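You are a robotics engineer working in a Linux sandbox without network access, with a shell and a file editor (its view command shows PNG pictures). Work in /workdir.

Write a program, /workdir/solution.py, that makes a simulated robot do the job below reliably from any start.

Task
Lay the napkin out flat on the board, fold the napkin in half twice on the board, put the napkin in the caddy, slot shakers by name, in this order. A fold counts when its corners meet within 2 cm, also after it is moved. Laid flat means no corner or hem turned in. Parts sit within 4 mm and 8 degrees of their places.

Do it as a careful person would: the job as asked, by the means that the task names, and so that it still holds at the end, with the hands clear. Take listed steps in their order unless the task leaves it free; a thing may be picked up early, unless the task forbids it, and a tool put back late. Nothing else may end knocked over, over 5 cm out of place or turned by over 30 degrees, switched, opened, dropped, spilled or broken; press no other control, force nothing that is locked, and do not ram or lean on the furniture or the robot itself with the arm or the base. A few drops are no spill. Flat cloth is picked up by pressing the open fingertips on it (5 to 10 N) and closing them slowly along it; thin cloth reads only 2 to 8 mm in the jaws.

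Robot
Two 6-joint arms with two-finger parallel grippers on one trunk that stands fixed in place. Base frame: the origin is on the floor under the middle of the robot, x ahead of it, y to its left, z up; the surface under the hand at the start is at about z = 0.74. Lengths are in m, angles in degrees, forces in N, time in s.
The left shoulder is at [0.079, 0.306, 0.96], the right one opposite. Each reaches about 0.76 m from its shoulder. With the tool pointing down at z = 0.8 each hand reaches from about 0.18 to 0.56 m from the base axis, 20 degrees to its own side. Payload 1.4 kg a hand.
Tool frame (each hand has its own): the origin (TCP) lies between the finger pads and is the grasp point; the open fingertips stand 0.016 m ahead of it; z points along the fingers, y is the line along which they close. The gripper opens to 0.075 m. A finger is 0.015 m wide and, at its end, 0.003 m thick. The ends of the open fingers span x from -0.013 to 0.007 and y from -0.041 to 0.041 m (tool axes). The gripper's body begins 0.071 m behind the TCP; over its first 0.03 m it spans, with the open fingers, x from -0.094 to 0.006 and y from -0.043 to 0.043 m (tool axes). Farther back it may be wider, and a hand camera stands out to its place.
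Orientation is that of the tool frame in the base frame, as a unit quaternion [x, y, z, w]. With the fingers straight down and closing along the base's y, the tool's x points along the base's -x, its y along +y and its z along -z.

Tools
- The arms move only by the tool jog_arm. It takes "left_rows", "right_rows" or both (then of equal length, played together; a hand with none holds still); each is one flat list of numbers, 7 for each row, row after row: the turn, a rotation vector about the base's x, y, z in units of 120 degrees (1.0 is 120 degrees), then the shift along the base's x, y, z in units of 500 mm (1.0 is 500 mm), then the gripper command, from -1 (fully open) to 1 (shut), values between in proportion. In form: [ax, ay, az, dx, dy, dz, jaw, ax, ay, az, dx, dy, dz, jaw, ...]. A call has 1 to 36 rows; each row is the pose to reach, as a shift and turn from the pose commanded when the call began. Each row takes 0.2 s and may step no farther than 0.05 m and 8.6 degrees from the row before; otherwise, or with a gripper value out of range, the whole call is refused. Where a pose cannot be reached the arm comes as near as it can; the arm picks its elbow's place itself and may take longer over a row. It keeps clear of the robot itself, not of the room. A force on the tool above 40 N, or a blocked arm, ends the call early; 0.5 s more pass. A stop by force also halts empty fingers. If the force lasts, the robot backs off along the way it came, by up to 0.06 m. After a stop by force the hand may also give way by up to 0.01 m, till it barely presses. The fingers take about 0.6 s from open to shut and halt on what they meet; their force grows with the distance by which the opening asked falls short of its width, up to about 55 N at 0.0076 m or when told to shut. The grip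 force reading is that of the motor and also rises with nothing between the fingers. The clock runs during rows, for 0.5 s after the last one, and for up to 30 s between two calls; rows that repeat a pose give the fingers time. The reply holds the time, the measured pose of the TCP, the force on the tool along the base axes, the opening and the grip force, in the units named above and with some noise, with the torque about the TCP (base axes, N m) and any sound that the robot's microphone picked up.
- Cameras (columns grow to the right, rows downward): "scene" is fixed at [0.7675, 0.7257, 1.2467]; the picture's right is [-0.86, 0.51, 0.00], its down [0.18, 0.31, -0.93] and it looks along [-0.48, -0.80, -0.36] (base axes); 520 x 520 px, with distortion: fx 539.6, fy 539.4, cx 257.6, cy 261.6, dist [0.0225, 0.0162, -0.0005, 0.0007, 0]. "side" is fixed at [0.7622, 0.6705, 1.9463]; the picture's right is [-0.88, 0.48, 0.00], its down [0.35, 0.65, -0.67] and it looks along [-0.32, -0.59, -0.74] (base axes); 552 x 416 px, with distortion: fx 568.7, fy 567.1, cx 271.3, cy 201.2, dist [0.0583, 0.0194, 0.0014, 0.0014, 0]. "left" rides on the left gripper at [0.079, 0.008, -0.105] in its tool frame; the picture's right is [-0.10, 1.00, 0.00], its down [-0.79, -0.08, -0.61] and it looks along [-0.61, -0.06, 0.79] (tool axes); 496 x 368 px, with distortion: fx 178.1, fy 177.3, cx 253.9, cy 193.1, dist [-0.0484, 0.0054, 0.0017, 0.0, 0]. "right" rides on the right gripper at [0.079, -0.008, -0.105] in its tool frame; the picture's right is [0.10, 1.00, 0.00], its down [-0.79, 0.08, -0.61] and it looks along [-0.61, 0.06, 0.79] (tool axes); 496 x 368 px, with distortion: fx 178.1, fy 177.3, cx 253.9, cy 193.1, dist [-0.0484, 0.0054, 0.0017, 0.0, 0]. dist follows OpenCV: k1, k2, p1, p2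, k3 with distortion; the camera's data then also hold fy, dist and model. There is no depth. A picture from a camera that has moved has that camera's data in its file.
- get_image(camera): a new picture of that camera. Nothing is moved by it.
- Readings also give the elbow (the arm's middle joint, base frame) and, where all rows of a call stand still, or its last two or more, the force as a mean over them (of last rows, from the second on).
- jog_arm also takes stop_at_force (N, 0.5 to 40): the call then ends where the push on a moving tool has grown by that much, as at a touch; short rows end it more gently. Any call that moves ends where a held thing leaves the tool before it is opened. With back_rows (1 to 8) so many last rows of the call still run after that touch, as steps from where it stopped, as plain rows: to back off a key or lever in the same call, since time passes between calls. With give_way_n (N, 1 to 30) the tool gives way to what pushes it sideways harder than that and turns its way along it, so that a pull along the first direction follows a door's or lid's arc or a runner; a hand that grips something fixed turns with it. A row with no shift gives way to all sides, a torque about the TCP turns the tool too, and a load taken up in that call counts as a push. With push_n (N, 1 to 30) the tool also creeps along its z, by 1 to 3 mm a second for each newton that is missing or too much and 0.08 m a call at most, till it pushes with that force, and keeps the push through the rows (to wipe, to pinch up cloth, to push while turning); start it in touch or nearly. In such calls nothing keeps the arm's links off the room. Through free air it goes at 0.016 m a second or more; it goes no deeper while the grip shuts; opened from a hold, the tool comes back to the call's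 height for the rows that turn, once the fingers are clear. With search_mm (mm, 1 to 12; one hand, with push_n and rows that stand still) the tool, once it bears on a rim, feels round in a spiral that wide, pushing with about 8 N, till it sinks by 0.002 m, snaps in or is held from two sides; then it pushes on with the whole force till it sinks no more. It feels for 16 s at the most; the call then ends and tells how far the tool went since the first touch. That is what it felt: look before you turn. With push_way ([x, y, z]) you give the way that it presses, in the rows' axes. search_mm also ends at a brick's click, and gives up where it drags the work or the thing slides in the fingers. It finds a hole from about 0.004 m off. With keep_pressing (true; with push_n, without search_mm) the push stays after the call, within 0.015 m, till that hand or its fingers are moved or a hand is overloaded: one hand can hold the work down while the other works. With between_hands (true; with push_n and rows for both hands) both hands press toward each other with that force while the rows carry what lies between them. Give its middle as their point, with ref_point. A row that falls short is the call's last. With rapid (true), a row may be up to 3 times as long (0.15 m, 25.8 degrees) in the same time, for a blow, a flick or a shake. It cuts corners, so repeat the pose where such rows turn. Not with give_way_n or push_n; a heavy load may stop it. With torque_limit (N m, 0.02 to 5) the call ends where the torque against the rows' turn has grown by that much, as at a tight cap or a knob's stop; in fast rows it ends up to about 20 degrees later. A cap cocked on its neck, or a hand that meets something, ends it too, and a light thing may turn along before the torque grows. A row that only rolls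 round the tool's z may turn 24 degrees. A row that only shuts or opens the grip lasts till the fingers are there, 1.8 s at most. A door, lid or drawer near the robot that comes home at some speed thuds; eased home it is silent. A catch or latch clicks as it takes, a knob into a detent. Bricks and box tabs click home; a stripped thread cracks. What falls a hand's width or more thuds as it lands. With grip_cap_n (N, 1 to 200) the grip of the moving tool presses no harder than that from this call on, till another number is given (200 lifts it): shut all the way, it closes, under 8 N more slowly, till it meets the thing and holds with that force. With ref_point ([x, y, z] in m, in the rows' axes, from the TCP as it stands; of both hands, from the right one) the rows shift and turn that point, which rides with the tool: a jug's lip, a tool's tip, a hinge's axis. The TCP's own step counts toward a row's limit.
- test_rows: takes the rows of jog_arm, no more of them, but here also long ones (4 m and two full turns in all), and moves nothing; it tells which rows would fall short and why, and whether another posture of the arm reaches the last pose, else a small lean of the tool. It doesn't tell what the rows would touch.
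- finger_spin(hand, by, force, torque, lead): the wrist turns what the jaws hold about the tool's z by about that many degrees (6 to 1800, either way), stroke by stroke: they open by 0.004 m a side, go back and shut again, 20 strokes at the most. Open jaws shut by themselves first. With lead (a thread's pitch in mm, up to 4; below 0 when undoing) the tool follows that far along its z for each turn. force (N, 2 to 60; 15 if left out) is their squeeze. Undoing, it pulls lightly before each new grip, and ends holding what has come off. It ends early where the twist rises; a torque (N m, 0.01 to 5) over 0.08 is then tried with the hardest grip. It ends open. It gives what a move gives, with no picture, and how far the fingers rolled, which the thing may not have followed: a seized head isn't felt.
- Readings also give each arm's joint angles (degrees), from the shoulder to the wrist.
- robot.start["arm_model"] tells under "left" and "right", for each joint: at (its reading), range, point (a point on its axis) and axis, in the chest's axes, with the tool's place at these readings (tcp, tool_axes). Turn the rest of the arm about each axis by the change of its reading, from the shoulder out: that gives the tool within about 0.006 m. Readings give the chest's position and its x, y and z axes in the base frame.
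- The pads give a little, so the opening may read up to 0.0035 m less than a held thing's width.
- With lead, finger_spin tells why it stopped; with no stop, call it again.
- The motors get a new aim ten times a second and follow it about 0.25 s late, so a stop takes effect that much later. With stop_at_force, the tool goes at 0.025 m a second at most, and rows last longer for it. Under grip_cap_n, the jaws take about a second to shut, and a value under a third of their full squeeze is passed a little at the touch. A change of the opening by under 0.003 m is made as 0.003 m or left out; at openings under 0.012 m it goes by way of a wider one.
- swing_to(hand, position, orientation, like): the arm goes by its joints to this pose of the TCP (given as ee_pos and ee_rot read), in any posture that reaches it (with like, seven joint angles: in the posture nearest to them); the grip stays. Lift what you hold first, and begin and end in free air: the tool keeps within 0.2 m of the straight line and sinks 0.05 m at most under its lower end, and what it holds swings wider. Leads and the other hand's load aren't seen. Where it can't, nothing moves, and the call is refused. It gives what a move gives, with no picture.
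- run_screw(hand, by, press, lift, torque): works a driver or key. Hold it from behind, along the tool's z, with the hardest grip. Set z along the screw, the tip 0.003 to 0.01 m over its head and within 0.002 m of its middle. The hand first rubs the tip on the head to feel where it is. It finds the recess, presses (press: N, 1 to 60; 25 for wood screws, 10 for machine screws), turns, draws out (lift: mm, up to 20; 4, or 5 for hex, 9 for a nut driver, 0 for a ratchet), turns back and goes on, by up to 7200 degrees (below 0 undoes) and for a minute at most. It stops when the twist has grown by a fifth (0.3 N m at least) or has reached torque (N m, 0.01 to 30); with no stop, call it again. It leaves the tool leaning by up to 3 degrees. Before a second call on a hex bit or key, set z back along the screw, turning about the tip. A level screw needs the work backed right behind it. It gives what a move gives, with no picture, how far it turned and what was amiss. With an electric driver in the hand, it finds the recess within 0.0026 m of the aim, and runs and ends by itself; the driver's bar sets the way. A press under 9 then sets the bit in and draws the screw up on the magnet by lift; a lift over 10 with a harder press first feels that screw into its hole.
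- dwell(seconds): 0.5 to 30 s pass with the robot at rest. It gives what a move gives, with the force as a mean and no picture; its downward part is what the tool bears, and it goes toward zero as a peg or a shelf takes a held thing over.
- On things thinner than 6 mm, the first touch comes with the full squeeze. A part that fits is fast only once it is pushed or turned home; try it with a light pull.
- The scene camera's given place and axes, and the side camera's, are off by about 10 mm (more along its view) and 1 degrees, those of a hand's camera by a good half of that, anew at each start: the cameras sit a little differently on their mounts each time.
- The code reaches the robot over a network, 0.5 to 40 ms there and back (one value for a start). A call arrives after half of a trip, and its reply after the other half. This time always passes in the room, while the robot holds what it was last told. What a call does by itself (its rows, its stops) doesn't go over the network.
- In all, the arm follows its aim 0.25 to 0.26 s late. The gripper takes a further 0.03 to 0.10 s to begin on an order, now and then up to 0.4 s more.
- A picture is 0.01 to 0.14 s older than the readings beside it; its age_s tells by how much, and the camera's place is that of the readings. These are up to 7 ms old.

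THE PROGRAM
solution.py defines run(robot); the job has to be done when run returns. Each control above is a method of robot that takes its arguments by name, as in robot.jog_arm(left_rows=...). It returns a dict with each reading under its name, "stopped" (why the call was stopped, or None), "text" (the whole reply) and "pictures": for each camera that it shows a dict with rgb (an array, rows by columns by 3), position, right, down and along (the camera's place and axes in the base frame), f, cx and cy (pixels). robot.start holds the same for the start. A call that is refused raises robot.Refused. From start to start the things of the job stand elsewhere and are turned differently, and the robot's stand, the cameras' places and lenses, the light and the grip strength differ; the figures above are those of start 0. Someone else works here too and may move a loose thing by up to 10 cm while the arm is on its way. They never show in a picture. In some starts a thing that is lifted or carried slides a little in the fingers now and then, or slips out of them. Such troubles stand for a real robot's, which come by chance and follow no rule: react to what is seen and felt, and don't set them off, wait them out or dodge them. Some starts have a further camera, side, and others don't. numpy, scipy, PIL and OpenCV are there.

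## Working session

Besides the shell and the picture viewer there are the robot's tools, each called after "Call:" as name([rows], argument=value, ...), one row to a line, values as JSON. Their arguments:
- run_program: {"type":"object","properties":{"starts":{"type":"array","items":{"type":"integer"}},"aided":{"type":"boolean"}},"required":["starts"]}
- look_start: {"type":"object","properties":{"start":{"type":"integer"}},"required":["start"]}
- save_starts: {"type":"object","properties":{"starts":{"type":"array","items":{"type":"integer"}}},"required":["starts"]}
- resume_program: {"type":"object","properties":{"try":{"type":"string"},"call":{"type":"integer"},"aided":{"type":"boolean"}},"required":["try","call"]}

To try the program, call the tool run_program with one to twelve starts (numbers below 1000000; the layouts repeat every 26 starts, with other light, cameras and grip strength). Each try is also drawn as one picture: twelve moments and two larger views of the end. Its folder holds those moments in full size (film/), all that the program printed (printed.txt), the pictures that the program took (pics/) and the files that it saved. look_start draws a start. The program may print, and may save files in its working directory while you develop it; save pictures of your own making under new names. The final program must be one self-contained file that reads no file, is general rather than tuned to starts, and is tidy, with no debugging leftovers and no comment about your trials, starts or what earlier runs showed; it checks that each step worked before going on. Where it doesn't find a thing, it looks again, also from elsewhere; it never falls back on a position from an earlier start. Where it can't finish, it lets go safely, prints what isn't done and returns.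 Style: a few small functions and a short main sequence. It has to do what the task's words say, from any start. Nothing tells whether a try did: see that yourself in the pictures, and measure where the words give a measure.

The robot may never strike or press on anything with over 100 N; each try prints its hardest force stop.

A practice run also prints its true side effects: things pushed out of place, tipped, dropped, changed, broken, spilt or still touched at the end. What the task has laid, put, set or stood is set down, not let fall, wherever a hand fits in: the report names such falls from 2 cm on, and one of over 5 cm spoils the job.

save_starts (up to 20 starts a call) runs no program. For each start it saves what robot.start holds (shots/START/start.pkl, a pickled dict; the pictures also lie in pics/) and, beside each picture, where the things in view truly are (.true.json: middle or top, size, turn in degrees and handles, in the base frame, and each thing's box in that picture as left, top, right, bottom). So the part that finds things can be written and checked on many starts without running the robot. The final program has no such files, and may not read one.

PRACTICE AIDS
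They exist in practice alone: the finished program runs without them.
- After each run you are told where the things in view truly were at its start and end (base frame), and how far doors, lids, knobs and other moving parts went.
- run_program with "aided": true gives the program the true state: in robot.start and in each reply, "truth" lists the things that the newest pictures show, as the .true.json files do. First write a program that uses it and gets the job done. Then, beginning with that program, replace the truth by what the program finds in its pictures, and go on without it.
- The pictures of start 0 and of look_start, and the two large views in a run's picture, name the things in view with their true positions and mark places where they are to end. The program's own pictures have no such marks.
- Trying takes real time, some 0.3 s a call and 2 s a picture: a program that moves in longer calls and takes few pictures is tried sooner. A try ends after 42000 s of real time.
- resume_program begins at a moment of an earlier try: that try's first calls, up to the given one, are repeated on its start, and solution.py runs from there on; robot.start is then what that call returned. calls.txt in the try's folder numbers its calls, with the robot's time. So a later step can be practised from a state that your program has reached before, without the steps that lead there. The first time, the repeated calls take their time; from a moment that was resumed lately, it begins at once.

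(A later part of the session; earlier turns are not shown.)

```bash
cd /workdir; ls; wc -l parts/*.py exp/r2.py exp/p19.py exp/base.py exp/wrap.py dev/debug.py; cat build.sh; cat parts/10_geometry.py parts/20_view.py
```

```text
__pycache__
build.sh
dev
exp
last.sh
parts
parts_old111
pics
runs
shots
show.py
solution.py
start0
tmp
  143 parts/10_geometry.py
  213 parts/20_view.py
   96 parts/30_world.py
  241 parts/40_rig.py
  107 parts/50_napkin_sight.py
  165 parts/60_cloth.py
  185 parts/62_folds.py
  123 parts/70_shaker_sight.py
  176 parts/80_shakers.py
   66 exp/r2.py
   58 exp/p19.py
   26 exp/base.py
   97 exp/wrap.py
   59 dev/debug.py
 1755 total
#!/bin/bash
# usage: build.sh [experiment file]; without one, builds the plain program
cd /workdir
if [ -n "$1" ]; then cat parts/*.py dev/debug.py "$@" > solution.py; else cat parts/*.py > solution.py; fi
python3 -m py_compile solution.py && wc -l solution.py
"""Lay a napkin flat, fold it twice, put it in the caddy and slot the shakers by name."""
import cv2
import numpy as np
from scipy import ndimage
from scipy.optimize import linear_sum_assignment
from scipy.spatial.transform import Rotation

HANDS = ("left", "right")
AHEAD, LEFT, UP = np.eye(3)
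TABLE_Z = 0.74
BOARD_SIZE = np.array([0.38, 0.40, 0.022])
CADDY_SIZE = np.array([0.33, 0.26, 0.03])
COMPARTMENT_MIDDLE = np.array([-0.036, 0.0, 0.006])
NAPKIN_SIDE = 0.318
CORNER_SIGNS = np.array([[1, 1, 0], [-1, 1, 0], [-1, -1, 0], [1, -1, 0]])      # anticlockwise from the far left
BOARD_Z = TABLE_Z + BOARD_SIZE[2]
CLEAR_Z = 0.88                                     # fingertips at this height pass over everything
PLATFORM_EDGE = np.array([0.165, 0.0, 0.875])      # the upper front edge of the robot's own platform
FULL_OPENING = 0.075
TIP = np.array([0.0, 0.0, 0.016])                  # between the fingertips, in tool axes
FINGER_POINT = np.array([0.004, 0.039, 0.016])     # the point of an open finger that its camera sees
CAMERA_PLACE = np.array([0.079, 0.0, -0.105])


class Unfinished(Exception):
    """A step could not be done."""


# ---------------------------------------------------------------- geometry

def unit(v):
    v = np.asarray(v, float)
    return v / (np.linalg.norm(v, axis=-1, keepdims=True) + 1e-12)


def at_height(xy, z):
    return np.array([xy[0], xy[1], z])


def turn(rotvec):
    return cv2.Rodrigues(np.asarray(rotvec, float))[0]


def rotvec_of(R):
    return Rotation.from_matrix(R).as_rotvec()


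def direction(degrees):
    return np.array([np.cos(np.radians(degrees)), np.sin(np.radians(degrees)), 0.0])


def heading_of(v):
    return np.degrees(np.arctan2(v[1], v[0]))


def wrap(degrees, period=360):
    return (degrees + period / 2) % period - period / 2


def pose(position, R=None):
    T = np.eye(4)
    T[:3, 3] = position
    if R is not None:
        T[:3, :3] = R
    return T


def apply(T, points):
    return np.asarray(points, float) @ T[:3, :3].T + T[:3, 3]


def shifted(T, step):
    return pose(T[:3, 3] + step, T[:3, :3])


def nudged(T, twist):
    return pose(T[:3, 3] + twist[:3], turn(twist[3:]) @ T[:3, :3])


def leaned(T, rotvec):
    """The tool turned about its fingertips."""
    R = turn(rotvec) @ T[:3, :3]
    return pose(apply(T, TIP) - R @ TIP, R)


def yawed(degrees):
    return turn(np.radians(degrees) * UP)


def tool_pose(point, heading, tilt=0.0, held=TIP):
    """The tool with its point `held` at `point`, its fingers leaning by `tilt` toward `heading`."""
    R = yawed(heading) @ turn([0, -np.radians(tilt), 0]) @ np.diag([-1.0, 1.0, -1.0])
    return pose(point - R @ held, R)


class Arm:
    """The kinematics of one arm, with the errors by which it differs from its readings."""

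    JOINTS = [0, 1, 3, 4, 5, 6]
    # Spread of: joint offsets, sag of three joints, shift and lean of the base, shift and turn of the camera.
    ERROR_SPREAD = np.r_[np.radians([1, 1, 1, 2, 2, 2.5]), [0.02, 0.02, 0.05], [0.006] * 3, [0.008, 0.015],
                         [0.006, 0.006, 0.015], [0.012] * 3]

    def __init__(self, model, chest):
        self.home = np.radians(model["at"])[self.JOINTS]
        self.limits = np.radians(model["range"])[self.JOINTS]
        self.limits[2, 0] = np.radians(33)          # a straighter elbow makes the arm unsteady
        self.points = np.array(model["point"])[self.JOINTS] + chest
        self.axes = unit(np.array(model["axis"])[self.JOINTS])
        self.tool = pose(np.add(model["tcp"], chest), Rotation.from_matrix(np.transpose(model["tool_axes"])).as_matrix())
        self.base = self.points[0]

    def chain(self, q):
        T, points, axes = np.eye(4), [], []
        for point, axis, angle in zip(self.points, self.axes, q - self.home):
            points.append(apply(T, point))
            axes.append(T[:3, :3] @ axis)
            R = turn(axis * angle)
            T = T @ pose(point - R @ point, R)
        return T @ self.tool, np.array(points), np.array(axes)

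    def correction(self, q, errors):
        """The transform from the tool's pose as read to its true pose."""
        read, points, axes = self.chain(q)
        lever = ((points[5] + 0.05 * read[:3, 2] - points[1:4]) * np.cross(axes[1:4], UP)).sum(1)
        true = self.chain(q + errors[:6] + np.r_[0, errors[6:9] * lever, 0, 0])[0]
        R = turn([errors[12], errors[13], 0])
        return pose(self.base - R @ self.base + errors[9:12], R) @ true @ np.linalg.inv(read)

    def solve(self, target, margin=0.03):
        """Joint angles for a pose, and by how far (m) they miss it."""
        offset = target[:3, 3] - self.base
        q = np.array([np.arctan2(offset[1], offset[0]) * self.axes[0, 2], 0.4, 1.4, 1.0, 1.57, 0.0])
        for _ in range(30):
            T, points, axes = self.chain(q)
            error = np.r_[target[:3, 3] - T[:3, 3], 0.2 * rotvec_of(target[:3, :3] @ T[:3, :3].T)]
            jacobian = np.vstack([np.cross(axes, T[:3, 3] - points).T, 0.2 * axes.T])
            step = np.linalg.solve(jacobian.T @ jacobian + 2e-4 * np.eye(6), jacobian.T @ error)
            moved = np.clip(q + step * min(1, 0.6 / (np.abs(step).max() + 1e-9)), *(self.limits + [margin, -margin]).T)
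            if np.abs(moved - q).max() < 1e-3:
                break
            q = moved
        return q, np.linalg.norm(error)


# ---------------------------------------------------------------- pictures

def sample(image, uv):
    uv = np.asarray(uv, np.float32)
    flat = uv if uv.ndim == 3 else uv.reshape(-1, 1, 2)
    values = cv2.remap(image, flat, None, cv2.INTER_LINEAR, borderMode=cv2.BORDER_CONSTANT)
    return values.reshape(uv.shape[:-1] + image.shape[2:])


def tones(rgb):
    """Brightness, and the logs of red over green and of green over blue."""
    logs = np.log(np.maximum(rgb, 0) + 4)
    return rgb.max(-1), logs[..., 0] - logs[..., 1], logs[..., 1] - logs[..., 2]


def is_board(rgb):
    value, red, yellow = tones(rgb)
    return (value > 45) & (yellow > 0.14) & (red > 0.06) & (red < 0.08 + 0.75 * yellow)


def is_caddy(rgb):
    value, red, yellow = tones(rgb)
    return (value > 15) & (red > 0.15) & (yellow > 0.04) & (red > 0.08 + 0.75 * yellow)


def is_check(rgb):
    """The red and pink squares of the napkin."""
    value, red, yellow = tones(rgb)
    return (value > 30) & (red > 0.22) & (yellow < 0.04 + 0.1 * red)


def is_table(rgb):
    value, red, yellow = tones(rgb)
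    return (value > 55) & (np.abs(red) < 0.11) & (np.abs(yellow) < 0.14)


class View:
    """A picture and the pose of the camera that took it."""

    def __init__(self, picture):
        self.rgb = picture["rgb"].astype(np.float32)
        self.focal = np.array([picture["f"], picture.get("fy", picture["f"])])
        self.centre = np.array([picture["cx"], picture["cy"]])
        self.dist = np.array(picture.get("dist", np.zeros(5)), float)
        axes = np.transpose([picture["right"], picture["down"], picture["along"]])
        self.pose = pose(picture["position"], Rotation.from_matrix(axes).as_matrix())
        self.free = np.ones(self.rgb.shape[:2], np.float32)

    @property
    def place(self):
        return self.pose[:3, 3]

    def project(self, points, T=None):
        T = self.pose if T is None else T
        local = (np.asarray(points) - T[:3, 3]) @ T[:3, :3]
        x, y = np.moveaxis(local[..., :2] / np.maximum(local[..., 2:], 1e-3), -1, 0)
        k1, k2, p1, p2, k3 = self.dist
        r = np.minimum(x * x + y * y, 5)
        scale = 1 + r * (k1 + r * (k2 + r * k3))
        bent = [x * scale + 2 * p1 * x * y + p2 * (r + 2 * x * x), y * scale + p1 * (r + 2 * y * y) + 2 * p2 * x * y]
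        return np.stack(bent, -1) * self.focal + self.centre

    def rays(self, uv):
        flat = ((np.asarray(uv, float) - self.centre) / self.focal).reshape(-1, 1, 2)
        flat = cv2.undistortPointsIter(flat, np.eye(3), self.dist, None, None, (3, 30, 1e-9)).reshape(-1, 2)
        return np.c_[flat, np.ones(len(flat))] @ self.pose[:3, :3].T

    def on_plane(self, uv, z):
        rays = self.rays(uv)
        return self.place + rays * ((z - self.place[2]) / rays[:, 2:])

    def colours(self, points):
        """The colour at each point, and whether the point is in free view."""
        uv = self.project(points)
        return sample(self.rgb, uv), (sample(self.free, uv) > 0.99) & self.faces(points)

    def faces(self, points):
        """Whether the points lie in front of the camera and clear of the robot's platform."""
        rays = np.asarray(points) - self.place
        passing = self.place[0] + rays[..., 0] * np.clip((PLATFORM_EDGE[2] - self.place[2]) / rays[..., 2], 0, 1)
        return (rays @ self.pose[:3, 2] > 0.03) & (passing > PLATFORM_EDGE[0])

    def hide(self, points, margin=3):
        """Marks the hull of these points as covered."""
        hull = cv2.convexHull(np.clip(self.project(points), -2000, 2000).astype(np.int32))
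        cv2.fillConvexPoly(self.free, hull, 0)
        cv2.polylines(self.free, [hull], True, 0, 2 * margin)

    def hide_gripper(self, tool, opening, margin=3):
        for side in (-1, 1):
            inner = opening / 2
            tip = [[x, side * (inner + y), 0.016] for x in (-0.013, 0.006) for y in (0, 0.003)]
            root = [[x, side * (inner + y), -0.071] for x in (-0.094, 0.006) for y in (0, 0.024)]
            self.hide(apply(tool, tip + root), margin)
        body = [[x, y, z] for x in (-0.094, 0.006) for y in (-0.05, 0.05) for z in (-0.066, -0.13)]
        self.hide(apply(tool, body), margin)


class Grid:
    """A level raster on which pictures are laid out as seen from above; rows run along x, columns along y."""

    def __init__(self, middle, size, step):
        self.step = step
        self.origin = np.asarray(middle[:2]) - np.asarray(size[:2]) / 2
        self.shape = tuple(np.round(np.asarray(size[:2]) / step).astype(int) + 1)
        self.xy = self.place(np.stack(np.indices(self.shape), -1))

    def place(self, cell):
        return self.origin + np.asarray(cell) * self.step

    def cell(self, xy):
        return (np.asarray(xy)[..., :2] - self.origin) / self.step

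    def picture(self, view, z):
        return view.colours(np.dstack([self.xy, np.full(self.shape, z)]))

    def peak(self, score):
        return self.place(np.unravel_index(np.argmax(score), self.shape))


def white_of(view):
    """The colour cast of a camera, taken from the pale table top."""
    rgb, seen = Grid((0.5, 0), (0.5, 1.6), 0.01).picture(view, TABLE_Z)
    value, red, yellow = tones(rgb)
    rgb = rgb[seen & (value < 250) & (np.abs(red - 0.05) < 0.2) & (np.abs(yellow - 0.08) < 0.25)]
    if len(rgb) < 20:
        return np.ones(3, np.float32)
    rgb = rgb[rgb[:, 1] >= np.percentile(rgb[:, 1], 60)]
    return np.median(rgb / rgb[:, 1:2], axis=0).astype(np.float32)


def find_checks(views):
    """The rough middle of the napkin: the place where red and white squares lie thickest together."""
    grid, score = Grid((0.45, 0), (0.8, 1.6), 0.004), 0
    for view in views:
        rgb, seen = grid.picture(view, BOARD_Z + 0.01)
        red, white = (ndimage.uniform_filter(1.0 * (seen & test(rgb)), 8) for test in (is_check, is_table))
        score = score + ndimage.gaussian_filter(red * white, 14)
    return grid.peak(score) if score.max() > 0.02 else None


def find_rectangle(views, belongs, size, near, within):
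    """The rough middle of a rectangle of this size and colour that has other colours around it."""
    grid = Grid(near, size[:2] + 2 * within + 0.06, 0.005)
    evidence = np.zeros(grid.shape)
    for view in views:
        rgb, seen = grid.picture(view, BOARD_Z)
        cloth = ndimage.uniform_filter(1.0 * is_check(rgb), 9) * (belongs is is_board) > 0.1
        known = is_table(rgb) | is_board(rgb) | is_caddy(rgb)
        steepness = unit(view.place - at_height(near, BOARD_Z))[2]
        evidence += seen * steepness ** 2 * np.where(belongs(rgb) | cloth, 1.0, -1.0 * known)

    def total(extra):
        window = np.round((size[:2] + extra) / grid.step).astype(int)
        return ndimage.uniform_filter(evidence, window, mode="constant") * window.prod()

    score = total(0) - 2 * (total(0.06) - total(0))
    score[np.linalg.norm(grid.xy - near, axis=-1) > within] = 0
    return grid.peak(score) if score.max() > 0.1 * size[:2].prod() / grid.step ** 2 else None


def box_outline(size, eye, count=36):
    """Points on the outline of a box as seen from `eye`, with their outward and lengthwise directions."""
    rows = []
    for axis, sign in ((0, 1), (0, -1), (1, 1), (1, -1)):
        out, along = sign * np.eye(3)[axis], np.eye(3)[1 - axis]
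        middle = out * size[axis] / 2
        middle = middle + UP * (0 if (eye - middle) @ out > 0 else size[2])
        rows += [(middle + s * size[1 - axis] * along, out, along) for s in np.linspace(-0.47, 0.47, count)]
    return np.moveaxis(np.array(rows), 1, 0)


def find_edges(view, points, outward, along, belongs, reach):
    """Seeks the step from a thing's colour to the table's across each outline point."""
    uv = view.project(points)
    tangent = unit(view.project(points + 1e-3 * along) - uv)
    normal = tangent[:, ::-1] * [-1, 1]
    normal *= np.sign(((view.project(points + 1e-3 * outward) - uv) * normal).sum(1))[:, None]
    steps = np.arange(-reach - 4, reach + 4.1, 0.5)
    line = uv[:, None] + steps[:, None] * normal[:, None]
    rgb = sum(sample(view.rgb, line + k * tangent[:, None]) for k in (-1.5, 0, 1.5)) / 3
    free = sample(view.free, line) > 0.99
    signal = rgb @ ([1, 1, -2] if belongs is is_board else [0, -1, 0])
    drop = -ndimage.gaussian_filter1d(signal, 1.8, axis=1, order=1)
    fits = np.roll(belongs(rgb) & free, 5, 1) & np.roll(is_table(rgb) & free, -5, 1)
    fits &= (drop > 1.5) & (drop >= np.roll(drop, 1, 1)) & (drop >= np.roll(drop, -1, 1))
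    fits[:, :8] = fits[:, -8:] = False
    found = fits.any(1) & view.faces(points + 0.005 * outward)
    best = np.where(fits, drop, 0).argmax(1)[found]
    before, peak, after = (drop[found, best + k] for k in (-1, 0, 1))
    offset = steps[best] + 0.25 * (before - after) / (before - 2 * peak + after - 1e-9)
    return found, uv[found] + offset[:, None] * normal[found], normal[found]


def find_fingertip(brightness, near):
    """The point of the dark finger that stands near this pixel."""
    left, top = np.round(near).astype(int) - [30, 28]
    patch = cv2.GaussianBlur(brightness, (0, 0), 0.6)[top:top + 70, left:left + 60]
    patch = cv2.resize(patch, None, fx=4, fy=4, interpolation=cv2.INTER_CUBIC)
    dark, behind = np.percentile(patch, 4), np.median(patch[:110])
    for _ in range(2):
        labels, count = ndimage.label(patch < (dark + behind) / 2)
        feet = np.bincount(labels[-1], minlength=count + 1)[1:]
        if not feet.any():
            return None
        rows, columns = np.nonzero(labels == 1 + feet.argmax())
        row, column = rows.min(), columns[rows < rows.min() + 8].mean()
        if row < 16 or not 12 < column < 228:
            return None
        behind = np.median(patch[row - 14:row - 8, int(column) - 12:int(column) + 12])
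    return np.array([left + column / 4 - 0.375, top + row / 4 - 0.5]) if behind > dark + 40 else None
```

```bash
cd /workdir; cat parts/30_world.py parts/40_rig.py
```

```text
# ---------------------------------------------------------------- calibration

class World:
    """Estimates the arms' errors and the poses of board and caddy together, from the hands' pictures."""

    PARTS = {"left": slice(0, 20), "right": slice(20, 40), "board": slice(40, 43), "caddy": slice(43, 46)}
    BOXES = {"board": (BOARD_SIZE, is_board), "caddy": (CADDY_SIZE, is_caddy)}
    PLAY = np.r_[[0.001] * 3, [0.003] * 3]          # what the joints' play adds to one picture
    LOST = np.array([0.025, 0.025, 0.06])

    def __init__(self, start):
        self.arms = {hand: Arm(start["arm_model"][hand], start["chest position"]) for hand in HANDS}
        self.state = np.zeros(46)
        self.covariance = np.diag(np.r_[Arm.ERROR_SPREAD, Arm.ERROR_SPREAD, self.LOST, self.LOST] ** 2)

    def reset(self, name, xy):
        part = self.PARTS[name]
        self.state[part] = [xy[0], xy[1], 0]
        self.covariance[part, :] = self.covariance[:, part] = 0
        self.covariance[part, part] = np.diag(self.LOST ** 2)

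    def loosen(self):
        """Allows for board and caddy having slid a little."""
        self.covariance[40:, 40:] += np.diag(np.tile([0.003, 0.003, 0.008], 2) ** 2)

    def frame(self, name, state=None):
        """The frame of the board or caddy, at the middle of its underside."""
        x, y, yaw = (self.state if state is None else state)[self.PARTS[name]]
        return pose([x, y, TABLE_Z], turn(yaw * UP))

    def correction(self, hand, q, state=None):
        return self.arms[hand].correction(q, (self.state if state is None else state)[self.PARTS[hand]])

    def mount(self, hand, state=None):
        """The true camera in the frame of the camera as given."""
        errors = (self.state if state is None else state)[self.PARTS[hand]]
        return pose(errors[14:17], turn(errors[17:20]))

    def update(self, measure, parts, rounds):
        """An iterated Kalman update. `measure(state, round)` gives a residual function of the state and the play."""
        prior = np.r_[self.state, np.zeros(6)]
        information = np.zeros((52, 52))
        information[:46, :46] = np.linalg.inv(self.covariance)
        information[46:, 46:] = np.diag(self.PLAY ** -2.0)
        active = np.r_[tuple(self.PARTS[part] for part in parts) + (slice(46, 52),)]
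        state, total = prior.copy(), information
        for scale in rounds:
            residual = measure(state, scale)
            for _ in range(3):
                error = residual(state)
                jacobian = np.zeros((len(error), 52))
                for k in active:
                    jacobian[:, k] = (residual(state + 1e-5 * np.eye(52)[k]) - error) / 1e-5
                weighted = jacobian.T / (1 + (error / scale) ** 2)
                total = information + weighted @ jacobian
                state -= np.linalg.solve(total, weighted @ error + information @ (state - prior))
        self.state, self.covariance = state[:46], np.linalg.inv(total)[:46, :46]
        return state

    def register(self, hand, view, q, rough=False):
        """Fits a hand's picture to the outlines of board and caddy; returns how many edge points of each were found and in view."""
        given, counts = view.given_pose, {}

        def camera(state):
            return nudged(self.correction(hand, q, state) @ given @ self.mount(hand, state), state[46:])

        def measure(state, scale):
            view.pose, edges = camera(state), {}
            for name, (size, belongs) in self.BOXES.items():
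                T = self.frame(name, state)
                points, outward, along = box_outline(size, apply(np.linalg.inv(T), view.place))
                found, uv, normal = find_edges(view, apply(T, points), outward @ T[:3, :3].T, along @ T[:3, :3].T,
                                               belongs, round(6 * scale))
                edges[name] = points[found], uv, normal
                counts[name] = found.sum(), view.colours(apply(T, points))[1].sum()

            def residual(state):
                T = camera(state)
                return np.concatenate([((view.project(apply(self.frame(name, state), points), T) - uv) * normal).sum(1)
                                       for name, (points, uv, normal) in edges.items()])
            return residual

        view.pose = camera(self.update(measure, (hand, "board", "caddy"), (5, 3, 1.5, 0.5) if rough else (1.5, 0.5)))
        return counts

    def register_fingers(self, hand, view, brightness):
        """Fits the camera's mount to where it sees the open fingertips; returns whether it saw both."""
        points = apply(view.tool_in_camera, [FINGER_POINT * [1, -1, 1], FINGER_POINT])
        seen = [find_fingertip(brightness, uv) for uv in view.project(points, self.mount(hand))]
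        if any(tip is None for tip in seen):
            return False
        self.update(lambda *_: lambda state: 2 * (view.project(points, self.mount(hand, state)) - seen).ravel(),
                    (hand,), (100,))
        return True


# ---------------------------------------------------------------- moving and looking

def between(A, B, share):
    step = rotvec_of(B[:3, :3] @ A[:3, :3].T)
    return nudged(A, share * np.r_[B[:3, 3] - A[:3, 3], step])


def other(hand):
    return HANDS[hand == "left"]


def side_of(hand):
    return 1 if hand == "left" else -1


class Rig:
    """The robot, commanded and read in true poses."""

    def __init__(self, robot):
        self.robot, self.reading = robot, robot.start
        self.world = World(robot.start)
        self.openings = {hand: robot.start[hand + "_finger_gap"] for hand in HANDS}
        self.loads = {}                             # points round what a hand holds, in its tool axes
        self.aims = {}                              # the pose, as read, that each hand was last sent to
        self.busy = set()                           # hands that hold cloth
        self.whites = {name: white_of(View(picture)) for name, picture in robot.start["pictures"].items()}

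    def joints(self, hand):
        return np.radians(self.reading[hand + "_joint angles"])[Arm.JOINTS]

    def read_pose(self, hand):
        return pose(self.reading[hand + "_ee_pos"], Rotation.from_quat(self.reading[hand + "_ee_rot"]).as_matrix())

    def tool(self, hand):
        return self.world.correction(hand, self.joints(hand)) @ self.read_pose(hand)

    def tip(self, hand):
        return apply(self.tool(hand), TIP)

    def gap(self, hand):
        return self.reading[hand + "_finger_gap"]

    def bearing(self, hand, point):
        return heading_of(np.subtract(point[:2], self.world.arms[hand].base[:2]))

    def distance(self, hand, point):
        return np.linalg.norm(np.subtract(point[:2], self.world.arms[hand].base[:2]))

    def as_read(self, hand, target):
        """The reading that belongs to a true pose."""
        return np.linalg.inv(self.world.correction(hand, self.world.arms[hand].solve(target)[0])) @ target

    def reaches(self, hand, target):
        return self.world.arms[hand].solve(self.as_read(hand, target), 0.06)[1] < 0.001

    def eased(self, hand, target):
        """The pose, leaned about the fingertips by as little as brings it within reach and clear of the arm's base."""
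        tip = apply(target, TIP)
        outward = direction(self.bearing(hand, tip))
        axis, crowding = np.cross(outward, UP), min((0.21 - self.distance(hand, tip)) / 0.05, 1)
        if crowding > 0 and tip[2] < 0.92:
            return leaned(target, -axis * max(np.radians(24) * crowding + np.arcsin(target[:3, 2] @ outward), 0))
        poses = (leaned(target, axis * lean) for lean in np.radians(np.arange(0, 85, 3)))
        return next((T for T in poses if self.reaches(hand, T)), target)

    def allows(self, hand, target):
        """Whether the hand can take this pose without leaning."""
        return self.reaches(hand, target) and np.allclose(self.eased(hand, target), target)

    def jog(self, steps, **options):
        """Plays rows of (shift and turn, opening) for each hand; returns why they ended early, if they did."""
        rows = {}
        for hand, hand_steps in steps.items():
            rows[hand + "_rows"] = [float(value) for twist, opening in hand_steps for value in
                                    (*np.degrees(twist[3:]) / 120, *twist[:3] / 0.5, 1 - 2 * min(opening / FULL_OPENING, 1))]
            self.openings[hand] = hand_steps[-1][1]
        self.reading = self.robot.jog_arm(**rows, **options)
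        return self.reading["stopped"]

    def go(self, paths, speed=0.2, held_back=False, **options):
        """Moves the hands together through their poses; returns why the move was stopped, if it was.

        What the last move fell short by is made up for, unless the hands are `held_back` by taut cloth.
        """
        paths = {hand: [self.aims[hand] if held_back else self.read_pose(hand)] +
                 [self.as_read(hand, self.eased(hand, T)) for T in np.reshape(path, (-1, 4, 4))] for hand, path in paths.items()}
        self.aims.update({hand: path[-1] for hand, path in paths.items()})
        poses = {hand: [] for hand in paths}
        for k in range(1, len(next(iter(paths.values())))):
            legs = {hand: path[k - 1:k + 1] for hand, path in paths.items()}
            count = max(max(np.linalg.norm((B - A)[:3, 3]) / (0.2 * speed),
                            np.linalg.norm(rotvec_of(B[:3, :3] @ A[:3, :3].T)) / 0.135) for A, B in legs.values())
            for hand, (A, B) in legs.items():
                poses[hand] += [between(A, B, share) for share in np.linspace(0, 1, int(count) + 2)[1:]]
        origins = {hand: path[0] for hand, path in paths.items()}
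        while next(iter(poses.values())):
            steps = {}
            for hand, A in origins.items():
                part, poses[hand] = poses[hand][:36], poses[hand][36:]
                steps[hand] = [(np.r_[(T - A)[:3, 3], rotvec_of(T[:3, :3] @ A[:3, :3].T)], self.openings[hand])
                               for T in part]
                origins[hand] = part[-1]
            if self.jog(steps, **options):
                return self.reading["stopped"]
            if "out of reach" in self.reading["text"] and any(
                    np.linalg.norm((self.read_pose(hand) - T)[:3, 3]) > 0.02 for hand, T in origins.items()):
                return "out of reach"
        return None

    def have_room(self, targets):
        """Whether the arms, from where they are, get to these poses without meeting the robot or each other."""
        rows = {}
        for hand, T in targets.items():
            A, B = self.read_pose(hand), self.as_read(hand, T)
            rows[hand + "_rows"] = [*np.degrees(rotvec_of(B[:3, :3] @ A[:3, :3].T)) / 120, *(B - A)[:3, 3] / 0.5, 0.0]
        return "would meet" not in self.robot.test_rows(**rows)["text"]

    def settle(self, targets, tolerance=0.0015, tries=3):
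        """Takes out what the joints' friction leaves of a move."""
        for _ in range(tries):
            off = {hand: T for hand, T in targets.items() if np.linalg.norm((self.tool(hand) - T)[:3, 3]) > tolerance}
            if not off or self.go(off):
                break

    def grip(self, openings, rows=1, wait=0, **options):
        """Changes the openings evenly over so many rows, with the hands at rest."""
        steps = {hand: [(np.zeros(6), value) for value in
                        np.r_[[self.openings[hand]] * wait, np.linspace(self.openings[hand], opening, rows + 1)[1:]]]
                 for hand, opening in openings.items()}
        return self.jog(steps, **options)

    def rise(self, hands, height, speed=0.15):
        """Lifts the fingertips of these hands straight up to this height."""
        low = {hand: height - self.tip(hand)[2] for hand in hands if self.tip(hand)[2] < height - 0.005}
        return low and self.go({hand: shifted(self.tool(hand), step * UP) for hand, step in low.items()}, speed)

    def rest_pose(self, hand):
        heading = 45 * side_of(hand)
        return tool_pose(at_height(self.world.arms[hand].base + 0.3 * direction(heading), 0.97), heading)

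    def travel(self, targets, height=CLEAR_Z):
        """Takes hands to their poses above all that stands on the table; a free hand without one makes way."""
        hands, paths = [hand for hand in HANDS if hand not in self.busy], {}
        self.rise(hands, height)
        for hand in hands:
            T = targets.get(hand, self.rest_pose(hand))
            above = self.eased(hand, shifted(T, max(height - apply(T, TIP)[2], 0) * UP))
            paths[hand] = [self.halfway(hand, above), above, T]
        return self.go(paths)

    def halfway(self, hand, target):
        """The pose halfway to the target, with the wrist turned the way that its joints allow."""
        arm = self.world.arms[hand]
        R = arm.chain((self.joints(hand) + arm.solve(target)[0]) / 2)[0][:3, :3]
        return pose((self.tip(hand) + apply(target, TIP)) / 2 - R @ TIP, R)

    def nearer(self, point):
        return min(HANDS, key=lambda hand: self.distance(hand, point))

    def view_of(self, name, picture):
        view = View(picture)
        view.rgb /= self.whites[name]
        return view

    def picture(self, hand, margin):
        """A picture from a hand's camera, posed as far as the arm's errors are known."""
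        view = self.view_of(hand, self.robot.get_image(camera=hand)["pictures"][hand])
        view.given_pose, view.tool_in_camera = view.pose, np.linalg.inv(view.pose) @ self.read_pose(hand)
        view.pose = view.pose @ self.world.mount(hand)
        view.hide_gripper(self.read_pose(hand), self.gap(hand), margin)
        if hand in self.loads:
            view.hide(apply(self.read_pose(hand), self.loads[hand]), 8)
        view.pose = self.world.correction(hand, self.joints(hand)) @ view.pose
        return view

    def look(self, hand, rough=False):
        """A picture from a hand's camera, with its true pose."""
        view = self.picture(hand, 10 if rough else 3)
        view.edge_counts = self.world.register(hand, view, self.joints(hand), rough)
        view.tool = view.pose @ np.linalg.inv(self.world.mount(hand)) @ view.tool_in_camera
        return view

    def viewing_pose(self, hand, point, height, heading):
        """A pose from which the hand's camera sees the point well clear of the fingers."""
        for tilt in range(0, 50, 5):
            for z in (height, height - 0.03):
                T = tool_pose(at_height(point, z), heading, tilt, held=np.zeros(3))
                ray, camera = T[:3, :3] @ unit([-0.25, 0, 0.97]), apply(T, CAMERA_PLACE)
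                T = shifted(T, point - camera - ray * (point[2] - camera[2]) / ray[2])
                T = shifted(T, max(PLATFORM_EDGE[0] + 0.02 - apply(T, CAMERA_PLACE)[0], 0) * AHEAD)
                if self.reaches(hand, T):
                    return T
        return T

    def look_at(self, hand, point, height, heading, rough=False):
        self.travel({hand: self.viewing_pose(hand, point, height, heading)})
        return self.look(hand, rough)


def board_top(rig):
    return shifted(rig.world.frame("board"), BOARD_SIZE[2] * UP)


def compartment(rig):
    return rig.world.frame("caddy") @ pose(COMPARTMENT_MIDDLE)


def place_roughly(rig, views):
    """Finds the board under the napkin and the caddy beside it; returns whether both were found."""
    napkin = find_checks(views)
    board = None if napkin is None else find_rectangle(views, is_board, BOARD_SIZE, napkin, 0.15)
    caddy = None if board is None else find_rectangle(views, is_caddy, CADDY_SIZE, board, 0.55)
    if caddy is not None:
        rig.world.reset("board", board)
        rig.world.reset("caddy", caddy)
    return caddy is not None


def survey(rig):
    """Finds board and caddy, and calibrates both arms on them."""
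    views = [rig.view_of(name, picture) for name, picture in rig.robot.start["pictures"].items()]
    for aim in ((0.42, 0.2), (0.42, -0.2), (0.42, 0.45), (0.42, -0.5), None):
        if place_roughly(rig, views):
            break
        if aim is None:
            raise Unfinished("board and caddy are not to be seen")
        hand = rig.nearer(aim)
        rig.travel({hand: rig.viewing_pose(hand, at_height(aim, BOARD_Z), 1.0, 0)})
        views.append(rig.picture(hand, 10))
    first = rig.nearer(board_top(rig)[:3, 3])
    for hand in (first, other(first)):
        middle = board_top(rig)[:3, 3]
        bearing = rig.bearing(hand, middle)
        rig.travel({hand: rig.viewing_pose(hand, middle, 1.0, 0.7 * bearing)})
        if hand == first:
            place_roughly(rig, [rig.picture(hand, 10)] + views[:1])
        seen = [rig.look(hand, rough=True), rig.look_at(hand, middle, 0.93, bearing / 2 - 35, rough=True)]
        rig.world.register_fingers(hand, seen[0], np.max([view.rgb.max(2) for view in seen], axis=0))
        rig.look_at(hand, middle, 0.95, bearing / 2 + 35)
```

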